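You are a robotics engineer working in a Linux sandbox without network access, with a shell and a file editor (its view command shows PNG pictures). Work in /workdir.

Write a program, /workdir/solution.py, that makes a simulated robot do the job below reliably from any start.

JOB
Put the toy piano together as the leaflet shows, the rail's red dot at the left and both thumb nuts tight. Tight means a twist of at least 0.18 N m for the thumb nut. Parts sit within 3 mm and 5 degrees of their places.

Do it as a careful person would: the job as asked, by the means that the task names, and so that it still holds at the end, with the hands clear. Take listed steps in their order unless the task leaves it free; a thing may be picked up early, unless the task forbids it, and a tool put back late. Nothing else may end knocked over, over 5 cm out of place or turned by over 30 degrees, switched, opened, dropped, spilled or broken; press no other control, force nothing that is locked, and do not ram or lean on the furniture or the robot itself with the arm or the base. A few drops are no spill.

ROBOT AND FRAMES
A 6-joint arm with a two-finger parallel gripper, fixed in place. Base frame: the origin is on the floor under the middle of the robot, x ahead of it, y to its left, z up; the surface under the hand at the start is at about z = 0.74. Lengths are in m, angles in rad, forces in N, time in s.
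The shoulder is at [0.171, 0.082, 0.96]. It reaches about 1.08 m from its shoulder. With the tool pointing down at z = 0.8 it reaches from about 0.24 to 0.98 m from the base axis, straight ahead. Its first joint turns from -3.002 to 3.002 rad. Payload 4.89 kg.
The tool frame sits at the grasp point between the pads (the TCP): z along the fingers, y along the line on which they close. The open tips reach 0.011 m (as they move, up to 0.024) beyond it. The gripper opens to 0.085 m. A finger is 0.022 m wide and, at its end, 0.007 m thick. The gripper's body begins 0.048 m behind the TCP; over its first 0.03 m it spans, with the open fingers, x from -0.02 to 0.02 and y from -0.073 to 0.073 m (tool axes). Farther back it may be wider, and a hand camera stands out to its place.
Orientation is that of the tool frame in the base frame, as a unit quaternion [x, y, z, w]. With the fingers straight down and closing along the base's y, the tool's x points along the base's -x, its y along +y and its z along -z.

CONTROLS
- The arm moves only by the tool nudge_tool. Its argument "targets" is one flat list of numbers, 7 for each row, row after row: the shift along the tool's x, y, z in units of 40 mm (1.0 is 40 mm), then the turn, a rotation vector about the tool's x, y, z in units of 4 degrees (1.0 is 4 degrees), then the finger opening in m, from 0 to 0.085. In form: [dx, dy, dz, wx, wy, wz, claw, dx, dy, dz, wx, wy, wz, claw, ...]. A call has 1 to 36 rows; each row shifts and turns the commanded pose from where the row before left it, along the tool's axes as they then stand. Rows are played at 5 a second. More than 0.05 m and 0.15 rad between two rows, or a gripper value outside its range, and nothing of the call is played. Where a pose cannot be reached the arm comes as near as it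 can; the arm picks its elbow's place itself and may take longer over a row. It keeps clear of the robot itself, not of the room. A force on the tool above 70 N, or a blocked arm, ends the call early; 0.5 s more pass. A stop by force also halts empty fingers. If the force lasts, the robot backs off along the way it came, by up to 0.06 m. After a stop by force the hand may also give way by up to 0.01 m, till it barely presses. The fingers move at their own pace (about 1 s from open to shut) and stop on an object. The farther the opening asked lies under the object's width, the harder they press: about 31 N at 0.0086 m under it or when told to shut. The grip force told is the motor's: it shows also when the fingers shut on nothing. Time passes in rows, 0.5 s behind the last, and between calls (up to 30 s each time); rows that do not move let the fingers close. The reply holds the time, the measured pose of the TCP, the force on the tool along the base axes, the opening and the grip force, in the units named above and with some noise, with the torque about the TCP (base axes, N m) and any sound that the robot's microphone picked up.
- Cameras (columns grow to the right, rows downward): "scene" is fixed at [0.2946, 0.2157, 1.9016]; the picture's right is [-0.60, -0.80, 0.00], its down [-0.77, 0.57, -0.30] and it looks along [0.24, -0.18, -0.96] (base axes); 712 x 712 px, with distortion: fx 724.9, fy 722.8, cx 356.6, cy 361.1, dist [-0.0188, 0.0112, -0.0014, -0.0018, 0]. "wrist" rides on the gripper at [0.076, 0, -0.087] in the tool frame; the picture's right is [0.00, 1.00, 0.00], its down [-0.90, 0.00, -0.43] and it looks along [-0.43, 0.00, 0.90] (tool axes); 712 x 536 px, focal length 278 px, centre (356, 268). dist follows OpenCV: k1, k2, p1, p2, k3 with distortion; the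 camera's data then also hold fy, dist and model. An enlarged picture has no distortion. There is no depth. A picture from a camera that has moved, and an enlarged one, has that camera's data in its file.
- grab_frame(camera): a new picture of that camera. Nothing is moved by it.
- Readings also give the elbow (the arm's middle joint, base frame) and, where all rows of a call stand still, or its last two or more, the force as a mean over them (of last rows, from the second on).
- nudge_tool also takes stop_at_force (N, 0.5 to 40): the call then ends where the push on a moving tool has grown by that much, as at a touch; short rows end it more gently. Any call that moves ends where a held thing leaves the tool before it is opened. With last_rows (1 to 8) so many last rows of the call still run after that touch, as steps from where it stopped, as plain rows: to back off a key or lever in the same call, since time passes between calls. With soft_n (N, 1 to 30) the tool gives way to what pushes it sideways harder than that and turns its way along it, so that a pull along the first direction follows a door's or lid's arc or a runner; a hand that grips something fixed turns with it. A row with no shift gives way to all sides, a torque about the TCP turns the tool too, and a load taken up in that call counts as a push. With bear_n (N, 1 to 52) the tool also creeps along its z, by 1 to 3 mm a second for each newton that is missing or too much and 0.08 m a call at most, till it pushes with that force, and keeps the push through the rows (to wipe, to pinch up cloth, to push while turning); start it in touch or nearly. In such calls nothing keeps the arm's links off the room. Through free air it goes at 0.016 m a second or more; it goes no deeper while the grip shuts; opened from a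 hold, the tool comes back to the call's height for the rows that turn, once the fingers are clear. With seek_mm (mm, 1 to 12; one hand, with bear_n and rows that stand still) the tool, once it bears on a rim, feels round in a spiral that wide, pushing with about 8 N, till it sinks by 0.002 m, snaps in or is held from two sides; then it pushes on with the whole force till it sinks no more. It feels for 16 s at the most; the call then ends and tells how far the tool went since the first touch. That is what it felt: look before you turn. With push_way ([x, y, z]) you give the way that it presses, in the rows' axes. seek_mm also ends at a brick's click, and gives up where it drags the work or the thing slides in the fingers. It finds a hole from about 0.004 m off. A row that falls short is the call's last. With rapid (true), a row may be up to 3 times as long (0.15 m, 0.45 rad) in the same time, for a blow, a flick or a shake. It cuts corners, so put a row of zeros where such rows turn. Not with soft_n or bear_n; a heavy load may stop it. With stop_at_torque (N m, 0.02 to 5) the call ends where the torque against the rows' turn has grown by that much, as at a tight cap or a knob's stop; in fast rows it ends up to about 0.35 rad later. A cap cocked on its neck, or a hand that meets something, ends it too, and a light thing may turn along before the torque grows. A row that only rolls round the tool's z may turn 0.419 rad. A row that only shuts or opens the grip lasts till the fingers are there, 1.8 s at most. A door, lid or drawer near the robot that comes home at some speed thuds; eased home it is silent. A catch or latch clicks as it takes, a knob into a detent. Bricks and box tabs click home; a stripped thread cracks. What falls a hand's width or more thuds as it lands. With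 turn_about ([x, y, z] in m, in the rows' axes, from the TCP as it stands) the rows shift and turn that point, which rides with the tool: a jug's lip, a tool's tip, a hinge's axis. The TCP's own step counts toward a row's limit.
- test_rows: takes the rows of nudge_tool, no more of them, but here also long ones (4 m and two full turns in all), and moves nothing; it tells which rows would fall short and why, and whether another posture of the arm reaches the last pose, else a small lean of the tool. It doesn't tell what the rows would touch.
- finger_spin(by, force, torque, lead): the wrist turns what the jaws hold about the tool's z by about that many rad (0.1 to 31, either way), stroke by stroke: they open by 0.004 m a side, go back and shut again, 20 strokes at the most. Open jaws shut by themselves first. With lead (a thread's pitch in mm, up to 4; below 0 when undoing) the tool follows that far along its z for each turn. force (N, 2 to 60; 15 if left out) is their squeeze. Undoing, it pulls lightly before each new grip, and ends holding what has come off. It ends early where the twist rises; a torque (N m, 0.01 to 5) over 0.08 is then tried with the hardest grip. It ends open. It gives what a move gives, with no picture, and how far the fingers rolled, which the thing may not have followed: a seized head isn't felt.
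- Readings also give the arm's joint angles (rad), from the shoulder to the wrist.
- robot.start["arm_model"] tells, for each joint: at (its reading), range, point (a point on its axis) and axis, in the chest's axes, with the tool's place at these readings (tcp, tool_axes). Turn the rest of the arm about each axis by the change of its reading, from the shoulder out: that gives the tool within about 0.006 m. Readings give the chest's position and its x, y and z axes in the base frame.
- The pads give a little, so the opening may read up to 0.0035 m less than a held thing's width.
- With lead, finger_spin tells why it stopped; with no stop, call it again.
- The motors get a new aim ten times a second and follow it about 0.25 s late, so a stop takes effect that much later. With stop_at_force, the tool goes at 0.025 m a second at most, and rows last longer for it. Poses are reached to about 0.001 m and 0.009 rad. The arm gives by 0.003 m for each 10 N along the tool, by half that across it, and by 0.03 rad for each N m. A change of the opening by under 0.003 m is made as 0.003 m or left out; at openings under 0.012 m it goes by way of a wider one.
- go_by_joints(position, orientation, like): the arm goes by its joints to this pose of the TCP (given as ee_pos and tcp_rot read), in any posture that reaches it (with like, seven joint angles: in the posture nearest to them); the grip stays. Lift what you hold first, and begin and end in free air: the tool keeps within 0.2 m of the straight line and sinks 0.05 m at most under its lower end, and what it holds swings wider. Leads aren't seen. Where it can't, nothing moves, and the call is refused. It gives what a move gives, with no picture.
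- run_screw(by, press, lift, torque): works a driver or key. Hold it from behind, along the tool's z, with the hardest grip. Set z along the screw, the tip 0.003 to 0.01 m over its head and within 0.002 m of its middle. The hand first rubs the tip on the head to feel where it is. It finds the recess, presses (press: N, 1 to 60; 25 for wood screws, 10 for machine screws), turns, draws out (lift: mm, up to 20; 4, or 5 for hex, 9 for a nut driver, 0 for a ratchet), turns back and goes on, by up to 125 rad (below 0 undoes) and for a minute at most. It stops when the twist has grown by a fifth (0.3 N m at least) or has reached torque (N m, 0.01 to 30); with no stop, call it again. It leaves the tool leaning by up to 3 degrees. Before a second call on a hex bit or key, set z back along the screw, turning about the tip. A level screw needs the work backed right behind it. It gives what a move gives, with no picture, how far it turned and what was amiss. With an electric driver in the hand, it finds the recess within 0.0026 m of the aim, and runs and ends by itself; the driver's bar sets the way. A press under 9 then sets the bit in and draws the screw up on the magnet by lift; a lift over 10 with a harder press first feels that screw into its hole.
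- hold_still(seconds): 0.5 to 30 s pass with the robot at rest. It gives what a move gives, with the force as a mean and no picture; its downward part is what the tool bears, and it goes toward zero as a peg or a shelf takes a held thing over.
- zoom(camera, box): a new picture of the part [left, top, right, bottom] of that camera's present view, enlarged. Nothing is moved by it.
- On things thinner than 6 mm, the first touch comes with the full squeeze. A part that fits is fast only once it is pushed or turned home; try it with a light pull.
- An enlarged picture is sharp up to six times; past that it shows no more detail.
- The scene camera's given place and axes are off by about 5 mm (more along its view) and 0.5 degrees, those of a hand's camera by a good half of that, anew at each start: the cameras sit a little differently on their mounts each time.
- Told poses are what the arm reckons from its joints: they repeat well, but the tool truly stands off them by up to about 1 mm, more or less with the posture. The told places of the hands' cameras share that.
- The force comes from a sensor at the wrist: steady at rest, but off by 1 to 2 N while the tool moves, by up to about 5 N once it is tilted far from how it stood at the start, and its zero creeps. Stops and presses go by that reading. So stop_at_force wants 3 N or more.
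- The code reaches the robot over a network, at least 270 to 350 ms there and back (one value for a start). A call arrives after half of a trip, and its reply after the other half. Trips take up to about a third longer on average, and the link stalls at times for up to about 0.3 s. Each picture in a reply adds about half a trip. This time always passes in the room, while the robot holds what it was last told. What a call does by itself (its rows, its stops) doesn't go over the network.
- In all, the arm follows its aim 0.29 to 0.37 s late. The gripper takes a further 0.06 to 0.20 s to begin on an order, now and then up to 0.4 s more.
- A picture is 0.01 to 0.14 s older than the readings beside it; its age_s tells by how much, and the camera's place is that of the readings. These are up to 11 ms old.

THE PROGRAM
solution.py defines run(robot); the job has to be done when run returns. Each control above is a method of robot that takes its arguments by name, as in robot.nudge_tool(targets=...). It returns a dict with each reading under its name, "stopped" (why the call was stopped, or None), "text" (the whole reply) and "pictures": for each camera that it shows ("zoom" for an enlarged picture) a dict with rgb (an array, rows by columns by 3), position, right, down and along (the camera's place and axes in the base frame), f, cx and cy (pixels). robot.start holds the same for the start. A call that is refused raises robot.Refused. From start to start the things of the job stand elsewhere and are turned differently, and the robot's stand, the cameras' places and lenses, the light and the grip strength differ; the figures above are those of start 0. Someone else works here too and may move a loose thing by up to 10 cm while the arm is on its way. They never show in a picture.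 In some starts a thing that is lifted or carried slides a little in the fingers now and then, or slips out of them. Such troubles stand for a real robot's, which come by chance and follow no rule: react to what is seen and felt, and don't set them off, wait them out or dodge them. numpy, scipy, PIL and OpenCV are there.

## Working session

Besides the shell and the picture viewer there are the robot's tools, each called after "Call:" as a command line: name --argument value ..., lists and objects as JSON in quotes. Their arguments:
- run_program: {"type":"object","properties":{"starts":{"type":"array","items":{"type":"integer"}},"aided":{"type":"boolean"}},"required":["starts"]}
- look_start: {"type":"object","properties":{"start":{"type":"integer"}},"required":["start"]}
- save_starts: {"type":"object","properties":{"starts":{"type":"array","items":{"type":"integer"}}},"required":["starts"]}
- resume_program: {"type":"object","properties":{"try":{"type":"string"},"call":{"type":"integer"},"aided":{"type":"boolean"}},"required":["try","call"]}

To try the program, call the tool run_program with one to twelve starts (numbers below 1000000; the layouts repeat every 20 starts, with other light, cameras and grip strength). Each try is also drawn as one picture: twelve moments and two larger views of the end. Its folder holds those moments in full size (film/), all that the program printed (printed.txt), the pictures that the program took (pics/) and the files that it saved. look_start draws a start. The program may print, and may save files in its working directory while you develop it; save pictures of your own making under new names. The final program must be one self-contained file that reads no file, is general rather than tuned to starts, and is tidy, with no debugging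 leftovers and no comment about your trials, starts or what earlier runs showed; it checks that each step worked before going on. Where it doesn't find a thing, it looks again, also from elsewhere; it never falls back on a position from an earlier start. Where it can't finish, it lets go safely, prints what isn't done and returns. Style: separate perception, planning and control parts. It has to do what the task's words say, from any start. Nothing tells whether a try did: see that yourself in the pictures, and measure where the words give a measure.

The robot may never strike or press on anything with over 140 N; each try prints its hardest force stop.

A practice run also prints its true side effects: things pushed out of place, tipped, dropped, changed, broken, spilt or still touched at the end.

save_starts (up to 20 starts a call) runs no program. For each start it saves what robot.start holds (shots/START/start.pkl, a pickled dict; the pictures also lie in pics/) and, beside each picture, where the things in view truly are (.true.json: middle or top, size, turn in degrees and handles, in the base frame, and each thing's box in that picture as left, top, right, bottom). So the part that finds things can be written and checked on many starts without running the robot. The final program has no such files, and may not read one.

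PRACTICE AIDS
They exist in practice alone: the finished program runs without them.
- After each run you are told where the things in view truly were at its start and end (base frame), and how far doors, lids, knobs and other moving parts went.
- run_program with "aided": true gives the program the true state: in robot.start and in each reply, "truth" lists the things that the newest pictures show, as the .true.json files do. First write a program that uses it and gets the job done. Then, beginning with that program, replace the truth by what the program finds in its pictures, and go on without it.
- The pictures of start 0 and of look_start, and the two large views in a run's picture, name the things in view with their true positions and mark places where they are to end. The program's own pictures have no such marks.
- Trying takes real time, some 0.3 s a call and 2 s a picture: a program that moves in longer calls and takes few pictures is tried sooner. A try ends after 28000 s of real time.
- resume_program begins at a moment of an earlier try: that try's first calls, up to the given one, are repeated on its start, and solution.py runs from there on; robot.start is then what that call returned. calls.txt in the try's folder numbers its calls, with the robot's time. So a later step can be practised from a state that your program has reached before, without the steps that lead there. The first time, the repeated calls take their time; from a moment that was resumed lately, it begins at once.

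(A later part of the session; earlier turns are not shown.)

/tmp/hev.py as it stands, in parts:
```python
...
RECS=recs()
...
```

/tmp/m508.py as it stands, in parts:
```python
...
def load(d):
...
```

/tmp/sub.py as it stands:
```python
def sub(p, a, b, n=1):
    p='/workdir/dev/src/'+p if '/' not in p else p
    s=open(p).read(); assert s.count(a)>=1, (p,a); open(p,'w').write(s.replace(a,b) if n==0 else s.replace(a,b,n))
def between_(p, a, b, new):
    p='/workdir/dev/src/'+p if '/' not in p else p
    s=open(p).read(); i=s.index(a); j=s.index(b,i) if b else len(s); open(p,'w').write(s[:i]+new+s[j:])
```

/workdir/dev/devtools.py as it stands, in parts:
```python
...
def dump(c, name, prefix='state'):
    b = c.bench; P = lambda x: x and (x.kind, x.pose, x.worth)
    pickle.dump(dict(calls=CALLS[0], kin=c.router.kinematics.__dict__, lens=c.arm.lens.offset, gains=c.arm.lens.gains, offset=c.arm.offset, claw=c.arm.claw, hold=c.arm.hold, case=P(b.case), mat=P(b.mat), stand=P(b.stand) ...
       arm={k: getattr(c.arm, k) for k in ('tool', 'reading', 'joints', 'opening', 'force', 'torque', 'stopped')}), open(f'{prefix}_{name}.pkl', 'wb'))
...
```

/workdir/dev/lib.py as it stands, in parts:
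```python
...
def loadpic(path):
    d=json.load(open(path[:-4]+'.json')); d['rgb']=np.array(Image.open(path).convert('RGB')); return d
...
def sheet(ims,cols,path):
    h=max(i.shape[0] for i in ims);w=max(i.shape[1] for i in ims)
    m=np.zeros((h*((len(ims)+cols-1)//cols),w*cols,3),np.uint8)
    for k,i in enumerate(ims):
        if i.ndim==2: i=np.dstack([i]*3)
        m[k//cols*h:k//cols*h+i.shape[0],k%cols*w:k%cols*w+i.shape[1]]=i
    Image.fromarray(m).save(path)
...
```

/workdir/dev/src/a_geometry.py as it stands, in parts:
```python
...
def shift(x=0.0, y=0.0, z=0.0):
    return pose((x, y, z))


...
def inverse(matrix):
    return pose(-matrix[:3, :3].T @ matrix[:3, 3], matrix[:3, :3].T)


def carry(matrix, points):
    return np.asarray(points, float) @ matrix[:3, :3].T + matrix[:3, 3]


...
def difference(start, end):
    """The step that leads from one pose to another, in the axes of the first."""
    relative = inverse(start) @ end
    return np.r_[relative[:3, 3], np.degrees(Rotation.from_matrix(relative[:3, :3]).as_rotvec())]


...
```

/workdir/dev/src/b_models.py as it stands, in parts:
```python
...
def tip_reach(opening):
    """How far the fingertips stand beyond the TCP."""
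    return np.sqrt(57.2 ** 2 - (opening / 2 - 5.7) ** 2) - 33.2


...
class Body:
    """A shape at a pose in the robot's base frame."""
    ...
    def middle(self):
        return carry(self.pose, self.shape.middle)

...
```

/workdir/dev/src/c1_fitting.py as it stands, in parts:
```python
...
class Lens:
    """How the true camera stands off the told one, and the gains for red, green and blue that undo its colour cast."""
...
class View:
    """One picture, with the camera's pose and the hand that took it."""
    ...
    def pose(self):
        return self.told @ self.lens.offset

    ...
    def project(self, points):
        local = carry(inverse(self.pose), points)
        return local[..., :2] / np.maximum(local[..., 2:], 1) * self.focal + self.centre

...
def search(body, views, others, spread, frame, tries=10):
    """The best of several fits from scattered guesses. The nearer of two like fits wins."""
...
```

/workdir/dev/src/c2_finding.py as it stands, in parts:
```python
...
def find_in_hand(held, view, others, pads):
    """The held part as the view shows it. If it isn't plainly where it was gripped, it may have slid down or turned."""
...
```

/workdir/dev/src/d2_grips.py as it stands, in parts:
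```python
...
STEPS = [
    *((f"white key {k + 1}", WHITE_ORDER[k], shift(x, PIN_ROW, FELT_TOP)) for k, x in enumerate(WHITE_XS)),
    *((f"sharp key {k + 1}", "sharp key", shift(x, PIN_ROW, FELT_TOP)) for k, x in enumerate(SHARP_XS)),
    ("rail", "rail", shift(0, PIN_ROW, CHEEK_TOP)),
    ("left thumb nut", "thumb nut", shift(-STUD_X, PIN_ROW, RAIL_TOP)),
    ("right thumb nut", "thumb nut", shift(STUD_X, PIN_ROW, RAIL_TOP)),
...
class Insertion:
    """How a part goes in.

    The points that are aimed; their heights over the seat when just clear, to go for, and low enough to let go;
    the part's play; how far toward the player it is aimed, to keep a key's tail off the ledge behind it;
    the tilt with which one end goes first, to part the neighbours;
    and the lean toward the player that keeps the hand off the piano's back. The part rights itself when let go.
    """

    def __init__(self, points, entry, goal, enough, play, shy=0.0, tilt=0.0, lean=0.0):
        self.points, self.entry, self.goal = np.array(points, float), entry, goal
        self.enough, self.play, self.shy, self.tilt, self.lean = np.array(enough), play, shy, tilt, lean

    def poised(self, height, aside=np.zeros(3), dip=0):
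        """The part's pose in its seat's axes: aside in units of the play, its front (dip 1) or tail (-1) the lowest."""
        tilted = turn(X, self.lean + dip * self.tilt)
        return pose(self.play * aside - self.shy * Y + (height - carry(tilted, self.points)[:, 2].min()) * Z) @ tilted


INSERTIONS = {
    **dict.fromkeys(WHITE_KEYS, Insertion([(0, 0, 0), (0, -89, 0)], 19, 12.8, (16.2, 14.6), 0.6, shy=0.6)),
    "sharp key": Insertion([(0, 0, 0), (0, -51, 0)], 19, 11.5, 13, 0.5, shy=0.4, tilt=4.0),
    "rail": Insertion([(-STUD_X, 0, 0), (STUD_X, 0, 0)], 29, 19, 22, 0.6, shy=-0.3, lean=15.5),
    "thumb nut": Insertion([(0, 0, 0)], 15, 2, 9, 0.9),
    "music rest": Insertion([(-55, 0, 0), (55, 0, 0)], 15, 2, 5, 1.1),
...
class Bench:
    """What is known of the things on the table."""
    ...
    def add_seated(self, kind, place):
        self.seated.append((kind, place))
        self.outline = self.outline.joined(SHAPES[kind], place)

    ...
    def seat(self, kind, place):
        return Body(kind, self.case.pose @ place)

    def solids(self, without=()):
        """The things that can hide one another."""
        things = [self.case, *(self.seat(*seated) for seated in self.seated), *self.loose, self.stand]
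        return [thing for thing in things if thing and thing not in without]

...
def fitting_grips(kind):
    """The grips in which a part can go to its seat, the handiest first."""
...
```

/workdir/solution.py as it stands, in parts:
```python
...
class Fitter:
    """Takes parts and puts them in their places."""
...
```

View /tmp/o.png

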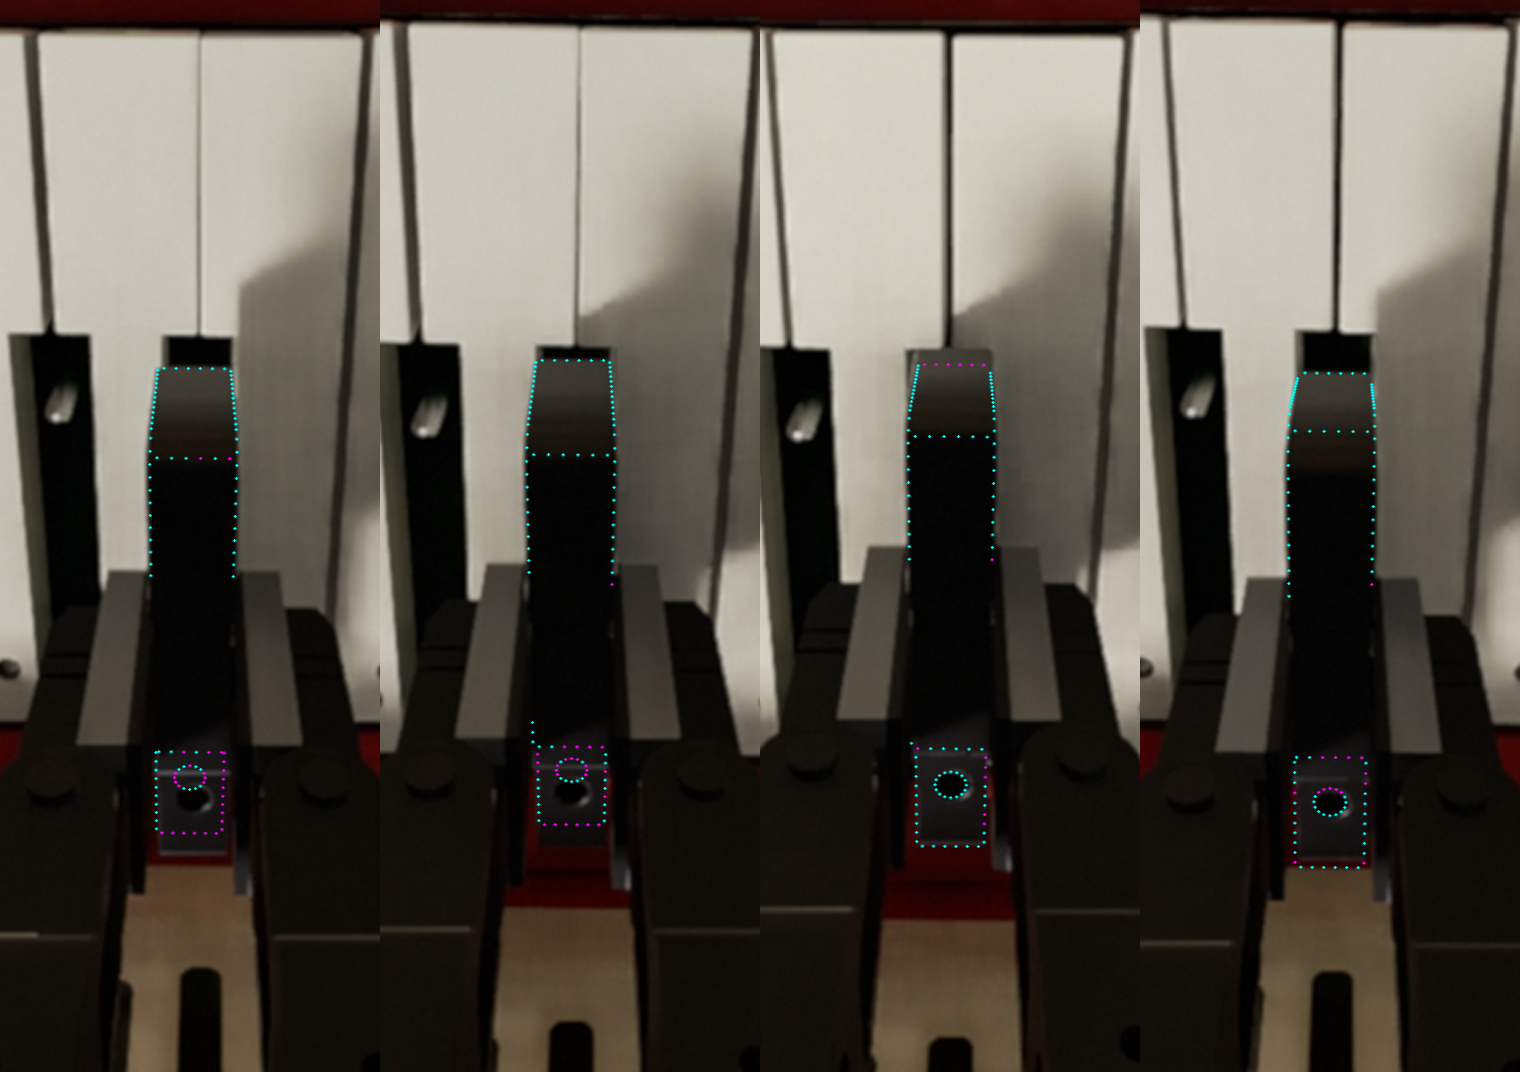

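```bash
cd /workdir/dev; cat > /tmp/p5.py <<'EOF'
import sys; sys.path.insert(0,'/tmp')
from hev import *
def one(a):
    run,c,k,dz=a
    C,M,o,g,f=RECS[run]; lens=Lens(); lens.offset,lens.gains=o@shift(z=dz),g
    b=Bench(); b.case=Body('case',C); b.mat=Body('mat',M)
    for _,k_,p in STEPS[:k]: b.add_seated(k_,p)
    _,kind,place=STEPS[k]; v=View(loadpic(f[c]),10.8,lens); seat=b.seat(kind,place)
    grip=[x for x in fitting_grips('sharp key') if np.abs(difference(seat.pose@x.tool,v.tool)[[0,1,3,4,5]]).max()<7][1]
    held=Body(kind,v.tool@inverse(grip.tool)); pads=v.tool@shift(z=tip_reach(10.8)-3)
    f1=find_in_hand(held,v,b.solids(),pads)
    f2=search(held,[v],b.solids(),(4,1,4,1.5,6,1),pads,30)
    frame=pose(f1.middle,b.case.pose[:3,:3])
    p=search(b.piano,[v],[f1],(2,2,3,.02,.02,.3),frame,4)
    return f'{run} {c} dz {dz} | {f1.worth:.2f} {difference(held.pose,f1.pose)} | wide {f2.worth:.2f} {difference(held.pose,f2.pose)} | case {p.worth:.2f} {difference(frame,p.pose@inverse(b.case.pose)@frame)[:3]}'
if __name__=='__main__':
    with Pool(2) as p:
        for x in p.imap(one,[('043_start519',c,10,dz) for c in (330,675,870) for dz in (-3,0,2,4,6)]): print(x)
EOF
time python3 /tmp/p5.py
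```

```text
043_start519 330 dz -3 | 0.57 [ 0.2   0.53 -0.73 -1.72 -0.06 -0.38] | wide 0.66 [-0.21  1.7   8.04  3.44 -0.1   0.07] | case 0.66 [ 0.11 -2.35  4.32]
043_start519 330 dz 0 | 0.55 [ 0.4   2.03  1.32  1.2  -0.44 -0.42] | wide 0.66 [-0.11  2.17  6.01  3.03 -0.02 -0.08] | case 0.64 [ 0.09 -0.84  1.37]
043_start519 330 dz 2 | 0.59 [-0.04  1.48  1.03  0.44  0.22 -0.2 ] | wide 0.67 [-0.03  3.01  4.21  2.92 -0.25 -0.06] | case 0.65 [ 0.13 -0.13 -0.24]
043_start519 330 dz 4 | 0.67 [-0.17  3.44  3.19  3.33 -0.08 -0.06] | wide 0.67 [-0.11  3.8   2.52  3.    0.07 -0.13] | case 0.65 [ 0.18  0.59 -1.83]
043_start519 330 dz 6 | 0.69 [-0.1   4.28  3.57 10.01 -0.04 -0.04] | wide 0.67 [-0.05  2.91  2.12  2.06 -0.21 -0.11] | case 0.66 [ 0.13  1.57 -3.8 ]
043_start519 675 dz -3 | 0.54 [ 0.25  0.6  -0.58 -1.74 -0.29 -0.19] | wide 0.64 [ 0.03  1.94  8.06  3.49 -0.33 -0.01] | case 0.69 [ 0.23 -2.47  4.09]
043_start519 675 dz 0 | 0.57 [-0.21  0.78  2.19 -0.16  0.13  0.07] | wide 0.67 [ 0.    3.39  4.08  0.07 -0.24 -0.02] | case 0.67 [ 0.17 -0.98  1.18]
043_start519 675 dz 2 | 0.57 [-0.23  1.51  0.74 -0.04  0.16  0.07] | wide 0.66 [ 0.11  3.41  2.91 -0.46 -0.79  0.04] | case 0.69 [ 0.18 -0.25 -0.44]
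043_start519 675 dz 4 | 0.61 [-0.24  1.6   0.11 -0.38  0.1   0.08] | wide 0.66 [-0.18  3.63  3.07  2.87 -0.07  0.07] | case 0.69 [ 0.21  0.49 -2.04]
043_start519 675 dz 6 | 0.65 [-0.01  4.29  1.33  2.66 -0.44  0.04] | wide 0.66 [-0.09  4.31  1.5   2.95 -0.33  0.07] | case 0.69 [ 0.15  1.45 -4.  ]
043_start519 870 dz -3 | 0.59 [-0.46  1.77  7.01  9.11  0.47  0.1 ] | wide 0.66 [-0.1   2.31  6.99  3.   -0.37  0.09] | case 0.67 [ 0.03 -2.52  4.23]
043_start519 870 dz 0 | 0.55 [-0.25  1.73  0.93  0.42  0.18  0.05] | wide 0.66 [-0.21  3.63  4.18  2.76  0.29 -0.04] | case 0.66 [ 0.02 -1.03  1.31]
043_start519 870 dz 2 | 0.61 [-0.45  2.71  6.98  9.56  0.17  0.25] | wide 0.66 [-0.09  4.04  2.83  2.74 -0.07 -0.08] | case 0.67 [ 0.04 -0.29 -0.32]
043_start519 870 dz 4 | 0.66 [-0.39  3.68  5.    9.69  0.5   0.07] | wide 0.66 [-0.17  1.76  3.72  1.79  0.04 -0.1 ] | case 0.67 [ 0.08  0.46 -1.93]
043_start519 870 dz 6 | 0.64 [-0.09  4.44  3.26  9.35 -0.15 -0.02] | wide 0.65 [-0.08  2.72  1.8   1.76 -0.13 -0.15] | case 0.67 [ 0.02  1.41 -3.87]
real	0m43.260s
user	1m15.919s
sys	0m1.614s
```

```bash
cd /workdir/dev; cat > /tmp/p6.py <<'EOF'
import sys; sys.path.insert(0,'/tmp')
from hev import *
SS=pickle.load(open('/tmp/sset.pkl','rb'))
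def setup2(run,c,k):
    C,M,o,g,f=RECS[run]; lens=Lens(); lens.offset,lens.gains=o,g
    b=Bench(); b.case=Body('case',C); b.mat=Body('mat',M)
    b.seated=[(k_,p) for _,k_,p in STEPS[:k]]
    _,kind,place=STEPS[k]; v=View(loadpic(f[c]),10.8,lens); seat=b.seat(kind,place)
    gs=[x for x in fitting_grips('sharp key') if np.abs(difference(seat.pose@x.tool,v.tool)[[0,1,3,4,5]]).max()<7]
    if not gs: return None
    grip=min(gs,key=lambda x:abs(difference(seat.pose,v.tool@inverse(x.tool))[2]-29))
    return b,v,Body(kind,v.tool@inverse(grip.tool)),v.tool@shift(z=tip_reach(10.8)-3),seat
def one(a):
    s=setup2(*a)
    if s is None: return None
    b,v,held,pads,seat=s
    f1=find_in_hand(held,v,b.solids(),pads)
    f2=search(held,[v],b.solids(),(4,1,4,1.5,6,1),pads,24)
    return a,len(SS[a[0]][a[2]]),difference(seat.pose,held.pose),f1.worth,difference(held.pose,f1.pose),f2.worth,difference(held.pose,f2.pose)
T=[(run,SS[run][k][0][0],k) for run in sorted(SS) for k in (8,10,12) if SS[run][k]]
if __name__=='__main__':
    with Pool(2) as p: R=[x for x in p.map(one,T,1) if x]
    pickle.dump(R,open('/tmp/p6.pkl','wb'))
    for a,n,h,w1,d1,w2,d2 in R:
        if w2>w1+.02 or n>5: print(*a,'n',n,'h%.0f'%h[2],'%.2f'%w1,d1[:4].round(1),'%.2f'%w2,d2[:4].round(1))
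    print(len(R),np.median([r[4] for r in R],axis=0),np.median([r[6] for r in R],axis=0),np.percentile([r[3] for r in R],(5,25,50,75)),np.percentile([r[5] for r in R],(5,25,50,75)))
EOF
time python3 /tmp/p6.py
```

```text
039_start440 252 10 n 9 h31 0.71 [ 0.1 -0.7  0.5  1.2] 0.70 [ 0.2 -1.1  1.1  0.9]
039_start441 249 10 n 3 h32 0.71 [0.4 0.2 0.3 0.6] 0.73 [ 0.3  0.4 -0.2  0.6]
039_start442 278 12 n 3 h31 0.69 [-0.1  0.2  0.2  0.8] 0.72 [-0.5  0.3  0.2  1.2]
039_start443 275 12 n 2 h31 0.76 [ 0.2 -1.   0.6  0.9] 0.79 [ 0.3 -1.3  1.   1.3]
039_start444 261 10 n 7 h32 0.76 [0.1 0.5 0.9 1.4] 0.76 [-0.   0.5  1.1  1.3]
039_start445 205 8 n 3 h31 0.68 [ 0.5 -0.2 -0.6 -0.5] 0.73 [ 0.5  0.5 -0.7  1.1]
039_start446 257 10 n 3 h31 0.67 [ 0.2 -1.2 -0.9  0.2] 0.74 [-0.2 -0.1 -1.8  1.4]
039_start447 273 10 n 4 h26 0.69 [0.1 2.8 6.4 2.8] 0.78 [0.1 0.6 8.2 1.7]
039_start449 241 10 n 3 h32 0.70 [0.3 0.7 0.5 0.6] 0.73 [0.4 0.4 0.8 0.3]
039_start449 278 12 n 2 h32 0.68 [0. 0. 0. 0.] 0.72 [ 0.4  0.8 -0.7  0.7]
039_start455 347 10 n 3 h28 0.63 [0.4 4.7 3.5 3.2] 0.71 [0.3 0.8 7.6 3.1]
040_start450 197 8 n 2 h26 0.58 [-0.3  1.3  1.  -0. ] 0.80 [-0.2 -0.4  7.6  1.1]
040_start450 243 10 n 3 h31 0.77 [-0.1  0.2  1.3  1.1] 0.81 [ 0.1 -0.1  1.6  1. ]
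040_start451 254 10 n 3 h27 0.57 [-0.1  0.5  1.3  0.1] 0.73 [ 0.2 -0.5  6.8  1.6]
040_start451 285 12 n 2 h26 0.65 [0.3 3.1 5.1 2.8] 0.76 [0.1 0.  7.4 1.1]
040_start453 271 12 n 2 h27 0.57 [0.  1.6 1.6 0.3] 0.69 [-0.2 -0.2  8.2  1.2]
040_start457 292 10 n 3 h31 0.72 [ 0.3 -0.6 -0.6 -0.6] 0.75 [ 0.4  0.1 -1.5 -0.2]
040_start458 322 8 n 2 h32 0.69 [0.3 0.5 1.  1.3] 0.72 [0.4 0.8 0.8 1.9]
040_start458 385 12 n 2 h32 0.58 [ 0.  -0.1 -0.1 -0.1] 0.64 [ 0.6 -0.3  0.9  0.8]
040_start459 201 8 n 2 h26 0.58 [ 0.2  1.3  0.1 -0.8] 0.75 [0.2 0.3 6.3 1.2]
040_start460 239 8 n 2 h31 0.64 [ 0. -0. -0. -0.] 0.66 [-0.  -0.2 -0.2 -0.3]
040_start461 351 12 n 2 h27 0.65 [0.2 1.6 8.1 9.3] 0.72 [ 0.4 -0.4  7.2  1.2]
040_start463 398 10 n 3 h32 0.75 [ 0.  -1.6 -0.8 -0.3] 0.78 [ 0.  -1.  -1.2  0.7]
042_start500 212 8 n 2 h29 0.71 [-0.1 -0.9 -1.  -0.9] 0.75 [-0.2 -0.3 -0.7  1. ]
042_start500 299 12 n 2 h26 0.62 [-0.  -0.4  4.7  4. ] 0.75 [ 0.2  0.1  7.5 -0.4]
042_start501 240 10 n 3 h32 0.70 [0. 0. 0. 0.] 0.72 [ 0.  -0.1  0.2  0.2]
042_start501 279 12 n 2 h26 0.64 [0.2 3.9 4.3 3.6] 0.72 [-0.3 -0.7  8.4  1. ]
042_start502 277 12 n 2 h27 0.58 [-0.2  1.6  0.8 -0.1] 0.73 [-0.3  2.9  3.9  1.2]
042_start504 317 8 n 6 h32 0.63 [ 0.5 -0.6 -0.4 -0.1] 0.65 [ 0.6  0.1 -1.2  1. ]
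042_start504 413 10 n 3 h32 0.59 [ 0.  -0.1 -0.   0. ] 0.68 [-0.1  0.4  1.6  3.4]
042_start505 243 10 n 3 h26 0.59 [0.  2.1 8.3 9.7] 0.76 [ 0.1 -0.1  7.6  1.1]
042_start506 377 12 n 2 h31 0.68 [-0.4  0.1  0.3  0.4] 0.71 [-0.5  0.4 -0.3  0.8]
042_start507 218 8 n 2 h26 0.57 [-0.3  1.6  1.3  0. ] 0.75 [-0.3  0.   7.5  1.5]
042_start509 400 10 n 3 h32 0.73 [-0.5 -0.9 -0.6 -0.2] 0.76 [-0.5 -0.1 -1.4  0.6]
042_start511 337 10 n 3 h26 0.59 [-0.4  2.8  7.7 10.1] 0.69 [-0.1  2.1  5.5  2.5]
043_start508 309 8 n 2 h32 0.70 [-0.   0.3  1.1  0.8] 0.73 [0.1 0.4 1.2 0.9]
043_start508 465 12 n 2 h32 0.73 [ 0.4 -0.1  0.9  1.4] 0.75 [ 0.6 -0.4  1.3  1.4]
043_start512 288 10 n 7 h26 0.65 [0.4 3.7 6.  7.9] 0.71 [ 0.4  0.8  5.6 -0.9]
043_start512 346 12 n 2 h30 0.69 [0.1 0.5 1.2 1.4] 0.71 [0.1 1.  2.  3.2]
043_start513 222 10 n 3 h32 0.76 [0.2 0.2 0.7 1.2] 0.79 [0.1 0.2 0.5 0.7]
043_start514 291 12 n 2 h31 0.64 [-0.  -0.   0.   0.1] 0.67 [0.1 0.  0.1 0.6]
043_start515 409 10 n 11 h32 0.73 [ 0.1  2.8 -1.6  3.3] 0.71 [-0.  -0.5  1.1  1.3]
043_start516 309 10 n 3 h26 0.63 [0.1 3.7 4.1 2.2] 0.71 [0.2 0.5 7.2 1.7]
043_start516 379 12 n 3 h32 0.67 [ 0.1 -0.5  0.2  0.5] 0.71 [ 0.1 -0.1 -0.   1.2]
043_start517 218 8 n 2 h26 0.60 [-0.1  1.8  7.9  8.9] 0.67 [0.4 0.2 8.7 3.6]
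043_start517 290 12 n 3 h32 0.66 [ 0.7  0.7 -0.1  0.2] 0.72 [ 0.7 -0.3  0.6 -0.2]
043_start518 187 8 n 2 h26 0.65 [0.2 2.6 7.3 9.5] 0.68 [0.3 0.6 6.1 1.4]
043_start518 241 10 n 3 h26 0.58 [-0.1  2.7  5.6  5.3] 0.70 [0.4 0.4 7.6 0.9]
043_start519 285 8 n 2 h32 0.59 [ 0.1 -0.3  0.6  1.1] 0.63 [ 0.1 -0.4  0.8  1.1]
043_start519 330 10 n 51 h27 0.55 [0.4 2.  1.3 1.2] 0.67 [-0.   2.1  6.2  3.2]
043_start519 911 12 n 2 h26 0.57 [-0.1  1.3 -4.4 -2.7] 0.71 [-0.1  3.5  3.7  3.3]
043_start528 401 10 n 3 h31 0.76 [ 0.  -0.2 -0.1 -0.1] 0.78 [-0.2  0.6 -0.8  1.4]
043_start543 244 8 n 3 h26 0.70 [0.1 3.3 4.6 1.9] 0.75 [-0.2  0.5  6.7  1. ]
043_start564 254 8 n 2 h32 0.68 [-0.4 -0.1  0.4  0.7] 0.70 [-0.5 -0.7  1.5  0.8]
141 [ 0.08  0.01  0.47  0.74  0.   -0.06] [ 0.07 -0.01  0.59  0.98 -0.   -0.06] [0.58 0.67 0.71 0.74] [0.66 0.7  0.72 0.75]
real	2m29.536s
user	4m34.823s
sys	0m16.334s
```

```bash
cd /workdir/dev; cat > /tmp/p7.py <<'EOF'
import sys; sys.path.insert(0,'/tmp')
from p6 import *
import collections
for name,ks in (('white',range(8)),('sharp',range(8,13)),('rail',[13])):
    print(name,sorted(collections.Counter(len(SS[r][k]) for r in SS for k in ks).items()))
for r in SS:
    for k in range(13):
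        if len(SS[r][k])>5: print(r,k,[(c,float(p[0]),float(p[1]),float(p[2])) for c,p,_ in SS[r][k]][:20] if len(SS[r][k])<25 else len(SS[r][k]))
EOF
python3 /tmp/p7.py
```

```text
white [(2, 352), (3, 10), (4, 14)]
sharp [(2, 153), (3, 57), (4, 11), (5, 5), (6, 2), (7, 2), (9, 1), (11, 1), (18, 2), (51, 1)]
rail [(4, 34), (5, 6), (6, 2), (8, 2), (10, 1), (13, 1), (52, 1)]
039_start440 10 [(252, -0.6, -31.4, 67.7), (262, 0.8, -31.6, 61.4), (268, -0.2, -26.7, 60.6), (274, 1.0, -30.5, 60.5), (278, 0.4, -27.5, 59.9), (284, 0.7, -29.0, 59.6), (293, 0.3, -25.8, 60.2), (297, -0.6, -28.2, 48.4), (350, -0.4, -8.3, 67.2)]
039_start444 10 [(261, -0.7, -31.6, 68.6), (271, -0.6, -32.6, 58.3), (281, -0.5, -30.3, 59.2), (285, 0.4, -31.5, 59.7), (294, -0.7, -29.8, 59.8), (300, 0.2, -30.3, 49.2), (381, 0.0, -8.2, 66.8)]
040_start452 11 [(287, 0.2, -30.1, 68.1), (297, 0.4, -33.7, 60.2), (303, -0.8, -30.8, 59.9), (308, -0.1, -32.2, 60.9), (313, -0.9, -31.7, 57.4), (317, 0.4, -34.1, 60.6), (328, 0.4, -31.2, 57.2), (334, -0.8, -33.4, 60.0), (339, 0.2, -32.3, 57.4), (344, -0.7, -32.8, 60.7), (349, -0.4, -32.4, 60.9), (353, 0.9, -32.4, 60.0), (364, -1.3, -31.6, 56.6), (368, 0.3, -34.1, 60.8), (373, -0.3, -27.9, 60.3), (377, -1.7, -32.4, 60.3), (427, -0.5, -30.4, 69.4), (430, -0.3, -30.5, 49.5)]
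042_start504 8 [(317, -0.5, -32.1, 68.5), (321, -0.1, -31.9, 60.5), (325, 0.1, -29.3, 61.7), (335, 0.2, -32.6, 61.3), (345, -1.1, -28.7, 61.2), (350, -0.0, -31.3, 50.1)]
043_start512 9 [(245, 1.7, -31.6, 68.5), (255, 0.2, -32.7, 61.4), (262, 0.6, -29.8, 60.4), (268, 1.1, -32.9, 60.4), (272, -0.3, -30.2, 60.6), (276, 0.5, -31.7, 49.8)]
043_start512 10 [(288, 1.8, -30.7, 70.6), (295, 0.8, -33.7, 62.2), (301, 0.0, -29.8, 61.9), (306, 1.7, -33.6, 62.9), (315, 0.6, -30.3, 62.6), (318, 0.6, -32.4, 50.9), (365, 0.5, -8.1, 67.5)]
043_start515 9 [(233, -0.4, -32.1, 70.5), (239, 1.1, -32.1, 60.3), (250, 0.1, -32.0, 60.3), (261, 0.1, -31.2, 60.3), (272, 0.2, -31.5, 60.0), (281, 0.4, -33.6, 62.6), (286, 0.8, -31.7, 61.1), (291, 0.3, -32.5, 60.1), (296, 0.6, -32.8, 61.9), (307, 0.0, -33.0, 61.6), (312, -0.1, -32.3, 61.6), (317, 0.9, -32.5, 61.3), (322, -0.6, -31.6, 60.2), (327, 0.2, -33.8, 61.6), (333, 0.4, -30.7, 59.8), (341, -0.7, -34.1, 60.8), (393, -1.0, -30.5, 67.9), (397, 0.5, -30.7, 50.9)]
043_start515 10 [(409, -0.1, -31.7, 69.3), (417, -0.6, -32.0, 60.5), (423, -0.7, -31.5, 59.9), (429, 0.6, -32.6, 60.8), (434, -0.6, -29.9, 62.1), (442, -0.1, -31.7, 60.1), (448, 0.1, -29.0, 63.4), (454, -0.8, -30.7, 60.2), (458, 0.7, -30.2, 63.3), (463, 0.4, -29.1, 53.5), (566, -0.6, -9.0, 67.1)]
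043_start519 10 51
```

```bash
cd /workdir/dev; sed -n 100,182p src/a_geometry.py; sed -i 's/\[2\]-29))/[2]-32.5))/' /tmp/p6.py; cat > /tmp/p8.py <<'EOF'
import sys; sys.path.insert(0,'/tmp')
from p6 import *
ims=[]
for a in (('043_start519',330,10),('043_start519',911,12),('043_start515',409,10),('043_start515',233,9),('040_start452',287,11),('043_start513',222,10),('042_start504',413,10),('043_start512',346,12)):
    b,v,held,pads,seat=setup2(*a)
    f=find_in_hand(held,v,b.solids(),pads); print(a,round(f.worth,2),difference(held.pose,f.pose),difference(seat.pose,held.pose)[2])
    import copy
    v2=copy.copy(v); v2.rgb=(255*(v.rgb/255.)**.5).astype(np.uint8)
    im=cv2.resize(v2.rgb,None,fx=2,fy=2,interpolation=cv2.INTER_CUBIC)
    for body,col,dx in ((held,(255,255,0),-1),(f,(0,255,255),1)):
        P=carry(body.pose,[(dx*x,y,z) for y,z in ((-63.4,0),(-63.4,24.2),(-61.4,27.8),(-15,27.8),(0,16.8),(11.9,16.8)) for x in (3,8)])
        U=((v.project(P)+.5)*2-.5).reshape(-1,2,2)
        for p,q in U: cv2.line(im,tuple(p.round().astype(int)),tuple(q.round().astype(int)),col,1)
    u=(v.project(f.middle[None])[0]*2).astype(int)
    ims.append(im[280:920,max(0,u[0]-95):u[0]+95])
sheet(ims,8,'/tmp/o.png')
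EOF
python3 /tmp/p8.py
```

```text
    """The convex hull of some corners."""

    def __init__(self, corners):
        hull = ConvexHull(corners)
        self.corners, planes = hull.points[hull.vertices], hull.equations
        self.planes = planes[np.unique(planes.round(4) + 0.0, axis=0, return_index=True)[1]]

    def distance(self, points):
        """Negative inside; outside, at most the true distance."""
        return (points @ self.planes[:, :3].T + self.planes[:, 3]).max(axis=-1)

    def edges(self):
        """Two corner numbers and two face normals for each edge."""
        on_face = np.abs(self.corners @ self.planes[:, :3].T + self.planes[:, 3]) < 1e-4
        for a, b in itertools.combinations(range(len(self.planes)), 2):
            shared = np.flatnonzero(on_face[:, a] & on_face[:, b])
            if len(shared) == 2:
                yield shared[0], shared[1], self.planes[a, :3], self.planes[b, :3]

    def hides(self, eye, points, margin):
        """Whether the sight lines from the eye to the points pass through the solid, grown by margin."""
        at_eye = self.planes[:, :3] @ eye + self.planes[:, 3] - margin
        slope = (points - eye) @ self.planes[:, :3].T
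        slope[np.abs(slope) < 1e-9] = 1e-9
        crossing = -at_eye / slope
        enters = np.where(slope < 0, crossing, 0).max(axis=1)
        leaves = np.where(slope > 0, crossing, 1).min(axis=1)
        return np.maximum(enters, 0) < np.minimum(leaves, 1)


class Shape:
    """Convex solids with points along their visible edges and along outlines drawn on their faces.

    Spots tell one side from another: two points, their face's normal, and 1 if the first is poorer in blue, else -1.
    Spots that lie far apart may be lit differently, so they are told by hue.
    """

    def __init__(self, solids, marks=(), spots=(), by_hue=False, spacing=2.5):
        self.spots, self.by_hue = spots, by_hue
        self.solids = [Solid(corners) for corners in solids]
        self.corners = np.vstack([solid.corners for solid in self.solids])
        self.low, self.high = self.corners.min(axis=0), self.corners.max(axis=0)
        self.middle = (self.low + self.high) / 2
        self.radius = np.linalg.norm(self.high - self.low) / 2
        lines = [(solid.corners[i], solid.corners[j], one, other)
                 for solid in self.solids for i, j, one, other in solid.edges()]
        for outline, normal in marks:
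            lines += [(a, b, normal, normal) for a, b in zip(outline, np.roll(outline, 1, axis=0))]
        rows = []
        for a, b, one, other in lines:
            count = max(1, round(np.linalg.norm(b - a) / spacing))
            rows += [(a + (b - a) * (k + 0.5) / count, unit(b - a), one, other) for k in range(count)]
        points, along, one, other = np.array(rows).transpose(1, 0, 2)
        free = np.ones(len(points), bool)
        for face, neighbour in ((one, other), (other, one)):
            inward = np.cross(face, along)
            inward *= -np.sign((inward * neighbour).sum(axis=1, keepdims=True).round(6))
            free &= self.distance(points + 0.1 * face + 0.2 * inward) > 0
        self.points, self.along, self.normals = points, along, np.stack([one, other], 1)
        self.keep(free)

    def joined(self, other, place):
        """This shape with another one fixed to it at a place."""
        whole, axes = copy.copy(self), place[:3, :3]
        whole.solids = self.solids + [Solid(carry(place, solid.corners)) for solid in other.solids]
        whole.points = np.vstack([self.points, carry(place, other.points)])
        whole.along = np.vstack([self.along, other.along @ axes.T])
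        whole.normals = np.vstack([self.normals, other.normals @ axes.T])
        return whole

    def keep(self, chosen):
        self.points, self.along, self.normals = self.points[chosen], self.along[chosen], self.normals[chosen]

    def distance(self, points):
        return np.min([solid.distance(points) for solid in self.solids], axis=0)

    def hides(self, eye, points, margin):
        hidden = np.zeros(len(points), bool)
        sight = unit(points - eye)
        near = np.linalg.norm(np.cross(sight, self.middle - eye), axis=1) < self.radius + abs(margin)
        if near.any():
            hidden[near] = np.any([solid.hides(eye, points[near], margin) for solid in self.solids], axis=0)
        return hidden
('043_start519', 330, 10) 0.65 [ 0.07  0.8  -0.14  0.37 -0.49 -0.1 ] 34.11223338945513
('043_start519', 911, 12) 0.65 [-0.34 -1.32  0.72  0.93  0.55 -0.19] 32.6433024118578
('043_start515', 409, 10) 0.73 [ 0.11  2.83 -1.59  3.34  0.05 -0.19] 32.29762521279474
('043_start515', 233, 9) 0.6 [-0.1   0.31  0.75  0.89  0.1   0.07] 33.56768650318156
('040_start452', 287, 11) 0.65 [ 0.31  0.92 -0.17 -0.08 -0.18  0.05] 31.05442905079167
('043_start513', 222, 10) 0.76 [ 0.23  0.21  0.74  1.17 -0.32 -0.06] 32.26079613274453
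('042_start504', 413, 10) 0.59 [ 0.01 -0.11 -0.02  0.01 -0.    0.01] 31.74026484855517
('043_start512', 346, 12) 0.69 [ 0.08  0.52  1.21  1.38  0.52 -0.42] 30.39323367459167
```

View /tmp/o.png

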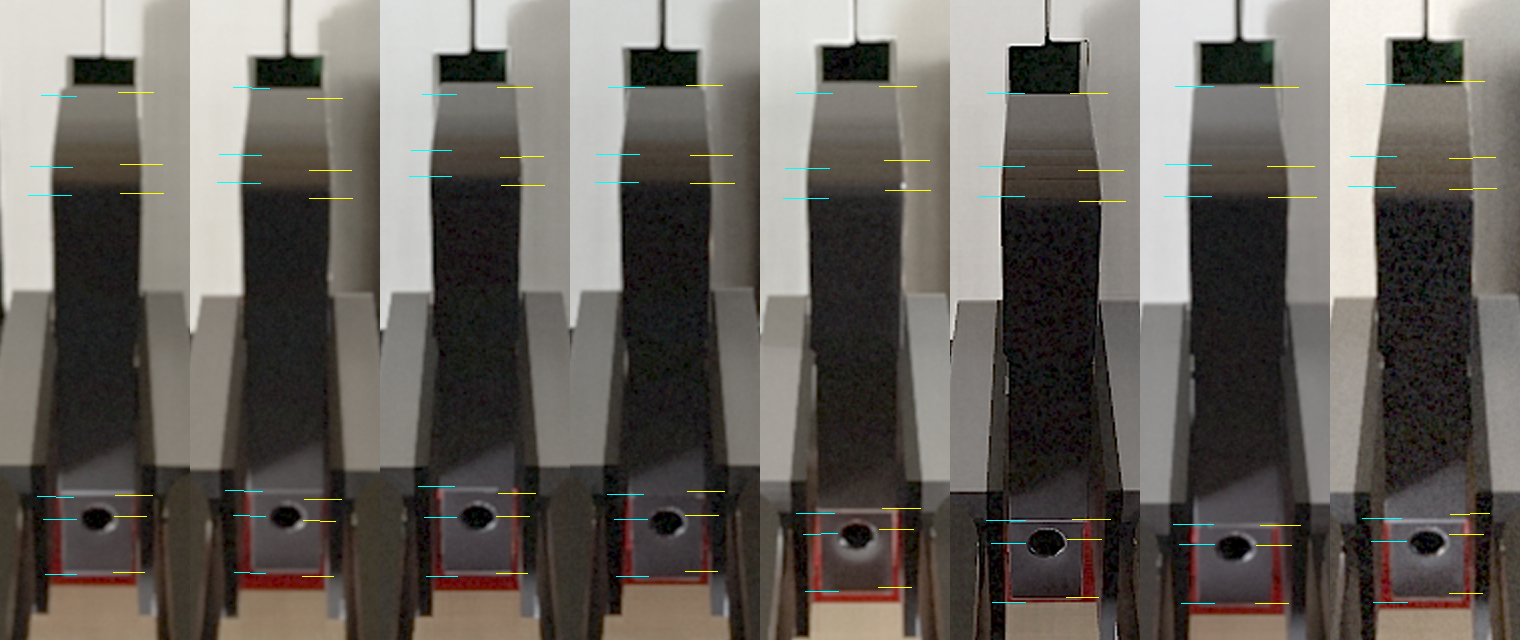

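```bash
cd /workdir/dev; python3 - <<'EOF'
import sys; sys.path.insert(0,'/tmp')
from sub import *
sub('d2_grips.py','19, 11.5, 13, 0.5, shy=0.4, tilt=4.0)','19, 11.5, 13, (0.5, 1.2, 0), shy=0.4, tilt=4.0)')
sub('d2_grips.py','''        self.enough, self.play, self.shy, self.tilt, self.lean = np.array(enough), play, shy, tilt, lean
''','''        self.enough, self.play, self.shy, self.tilt, self.lean = np.array(enough), np.array(play), shy, tilt, lean
''')
sub('d2_grips.py',"the part's play; how far toward the player it is aimed, to keep a key's tail off the ledge behind it;","the play of the aim; how far toward the player the aim is, to keep a key's tail off the ledge behind it;")
EOF
cp -r src ../backup/src_13 && python3 finalize.py && cd /workdir && python3 -c "
import solution as s, numpy as np
print(s.INSERTIONS['sharp key'].poised(19,s.Fitter.AIMS[5],1)[:3,3], s.INSERTIONS['rail'].poised(19,s.Fitter.AIMS[5],1)[:3,3])
b=s.Bench(); print(b.rest_astray)
"
```

```text
unused local darkness red
unused local darkness blue
unused local is_black blue
unused local is_wood blue
unused def run
undefined set()
2433 lines
[ 0.30035961  0.73152836 22.55758016] [ 0.36043153  0.86576418 19.        ]
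False
```

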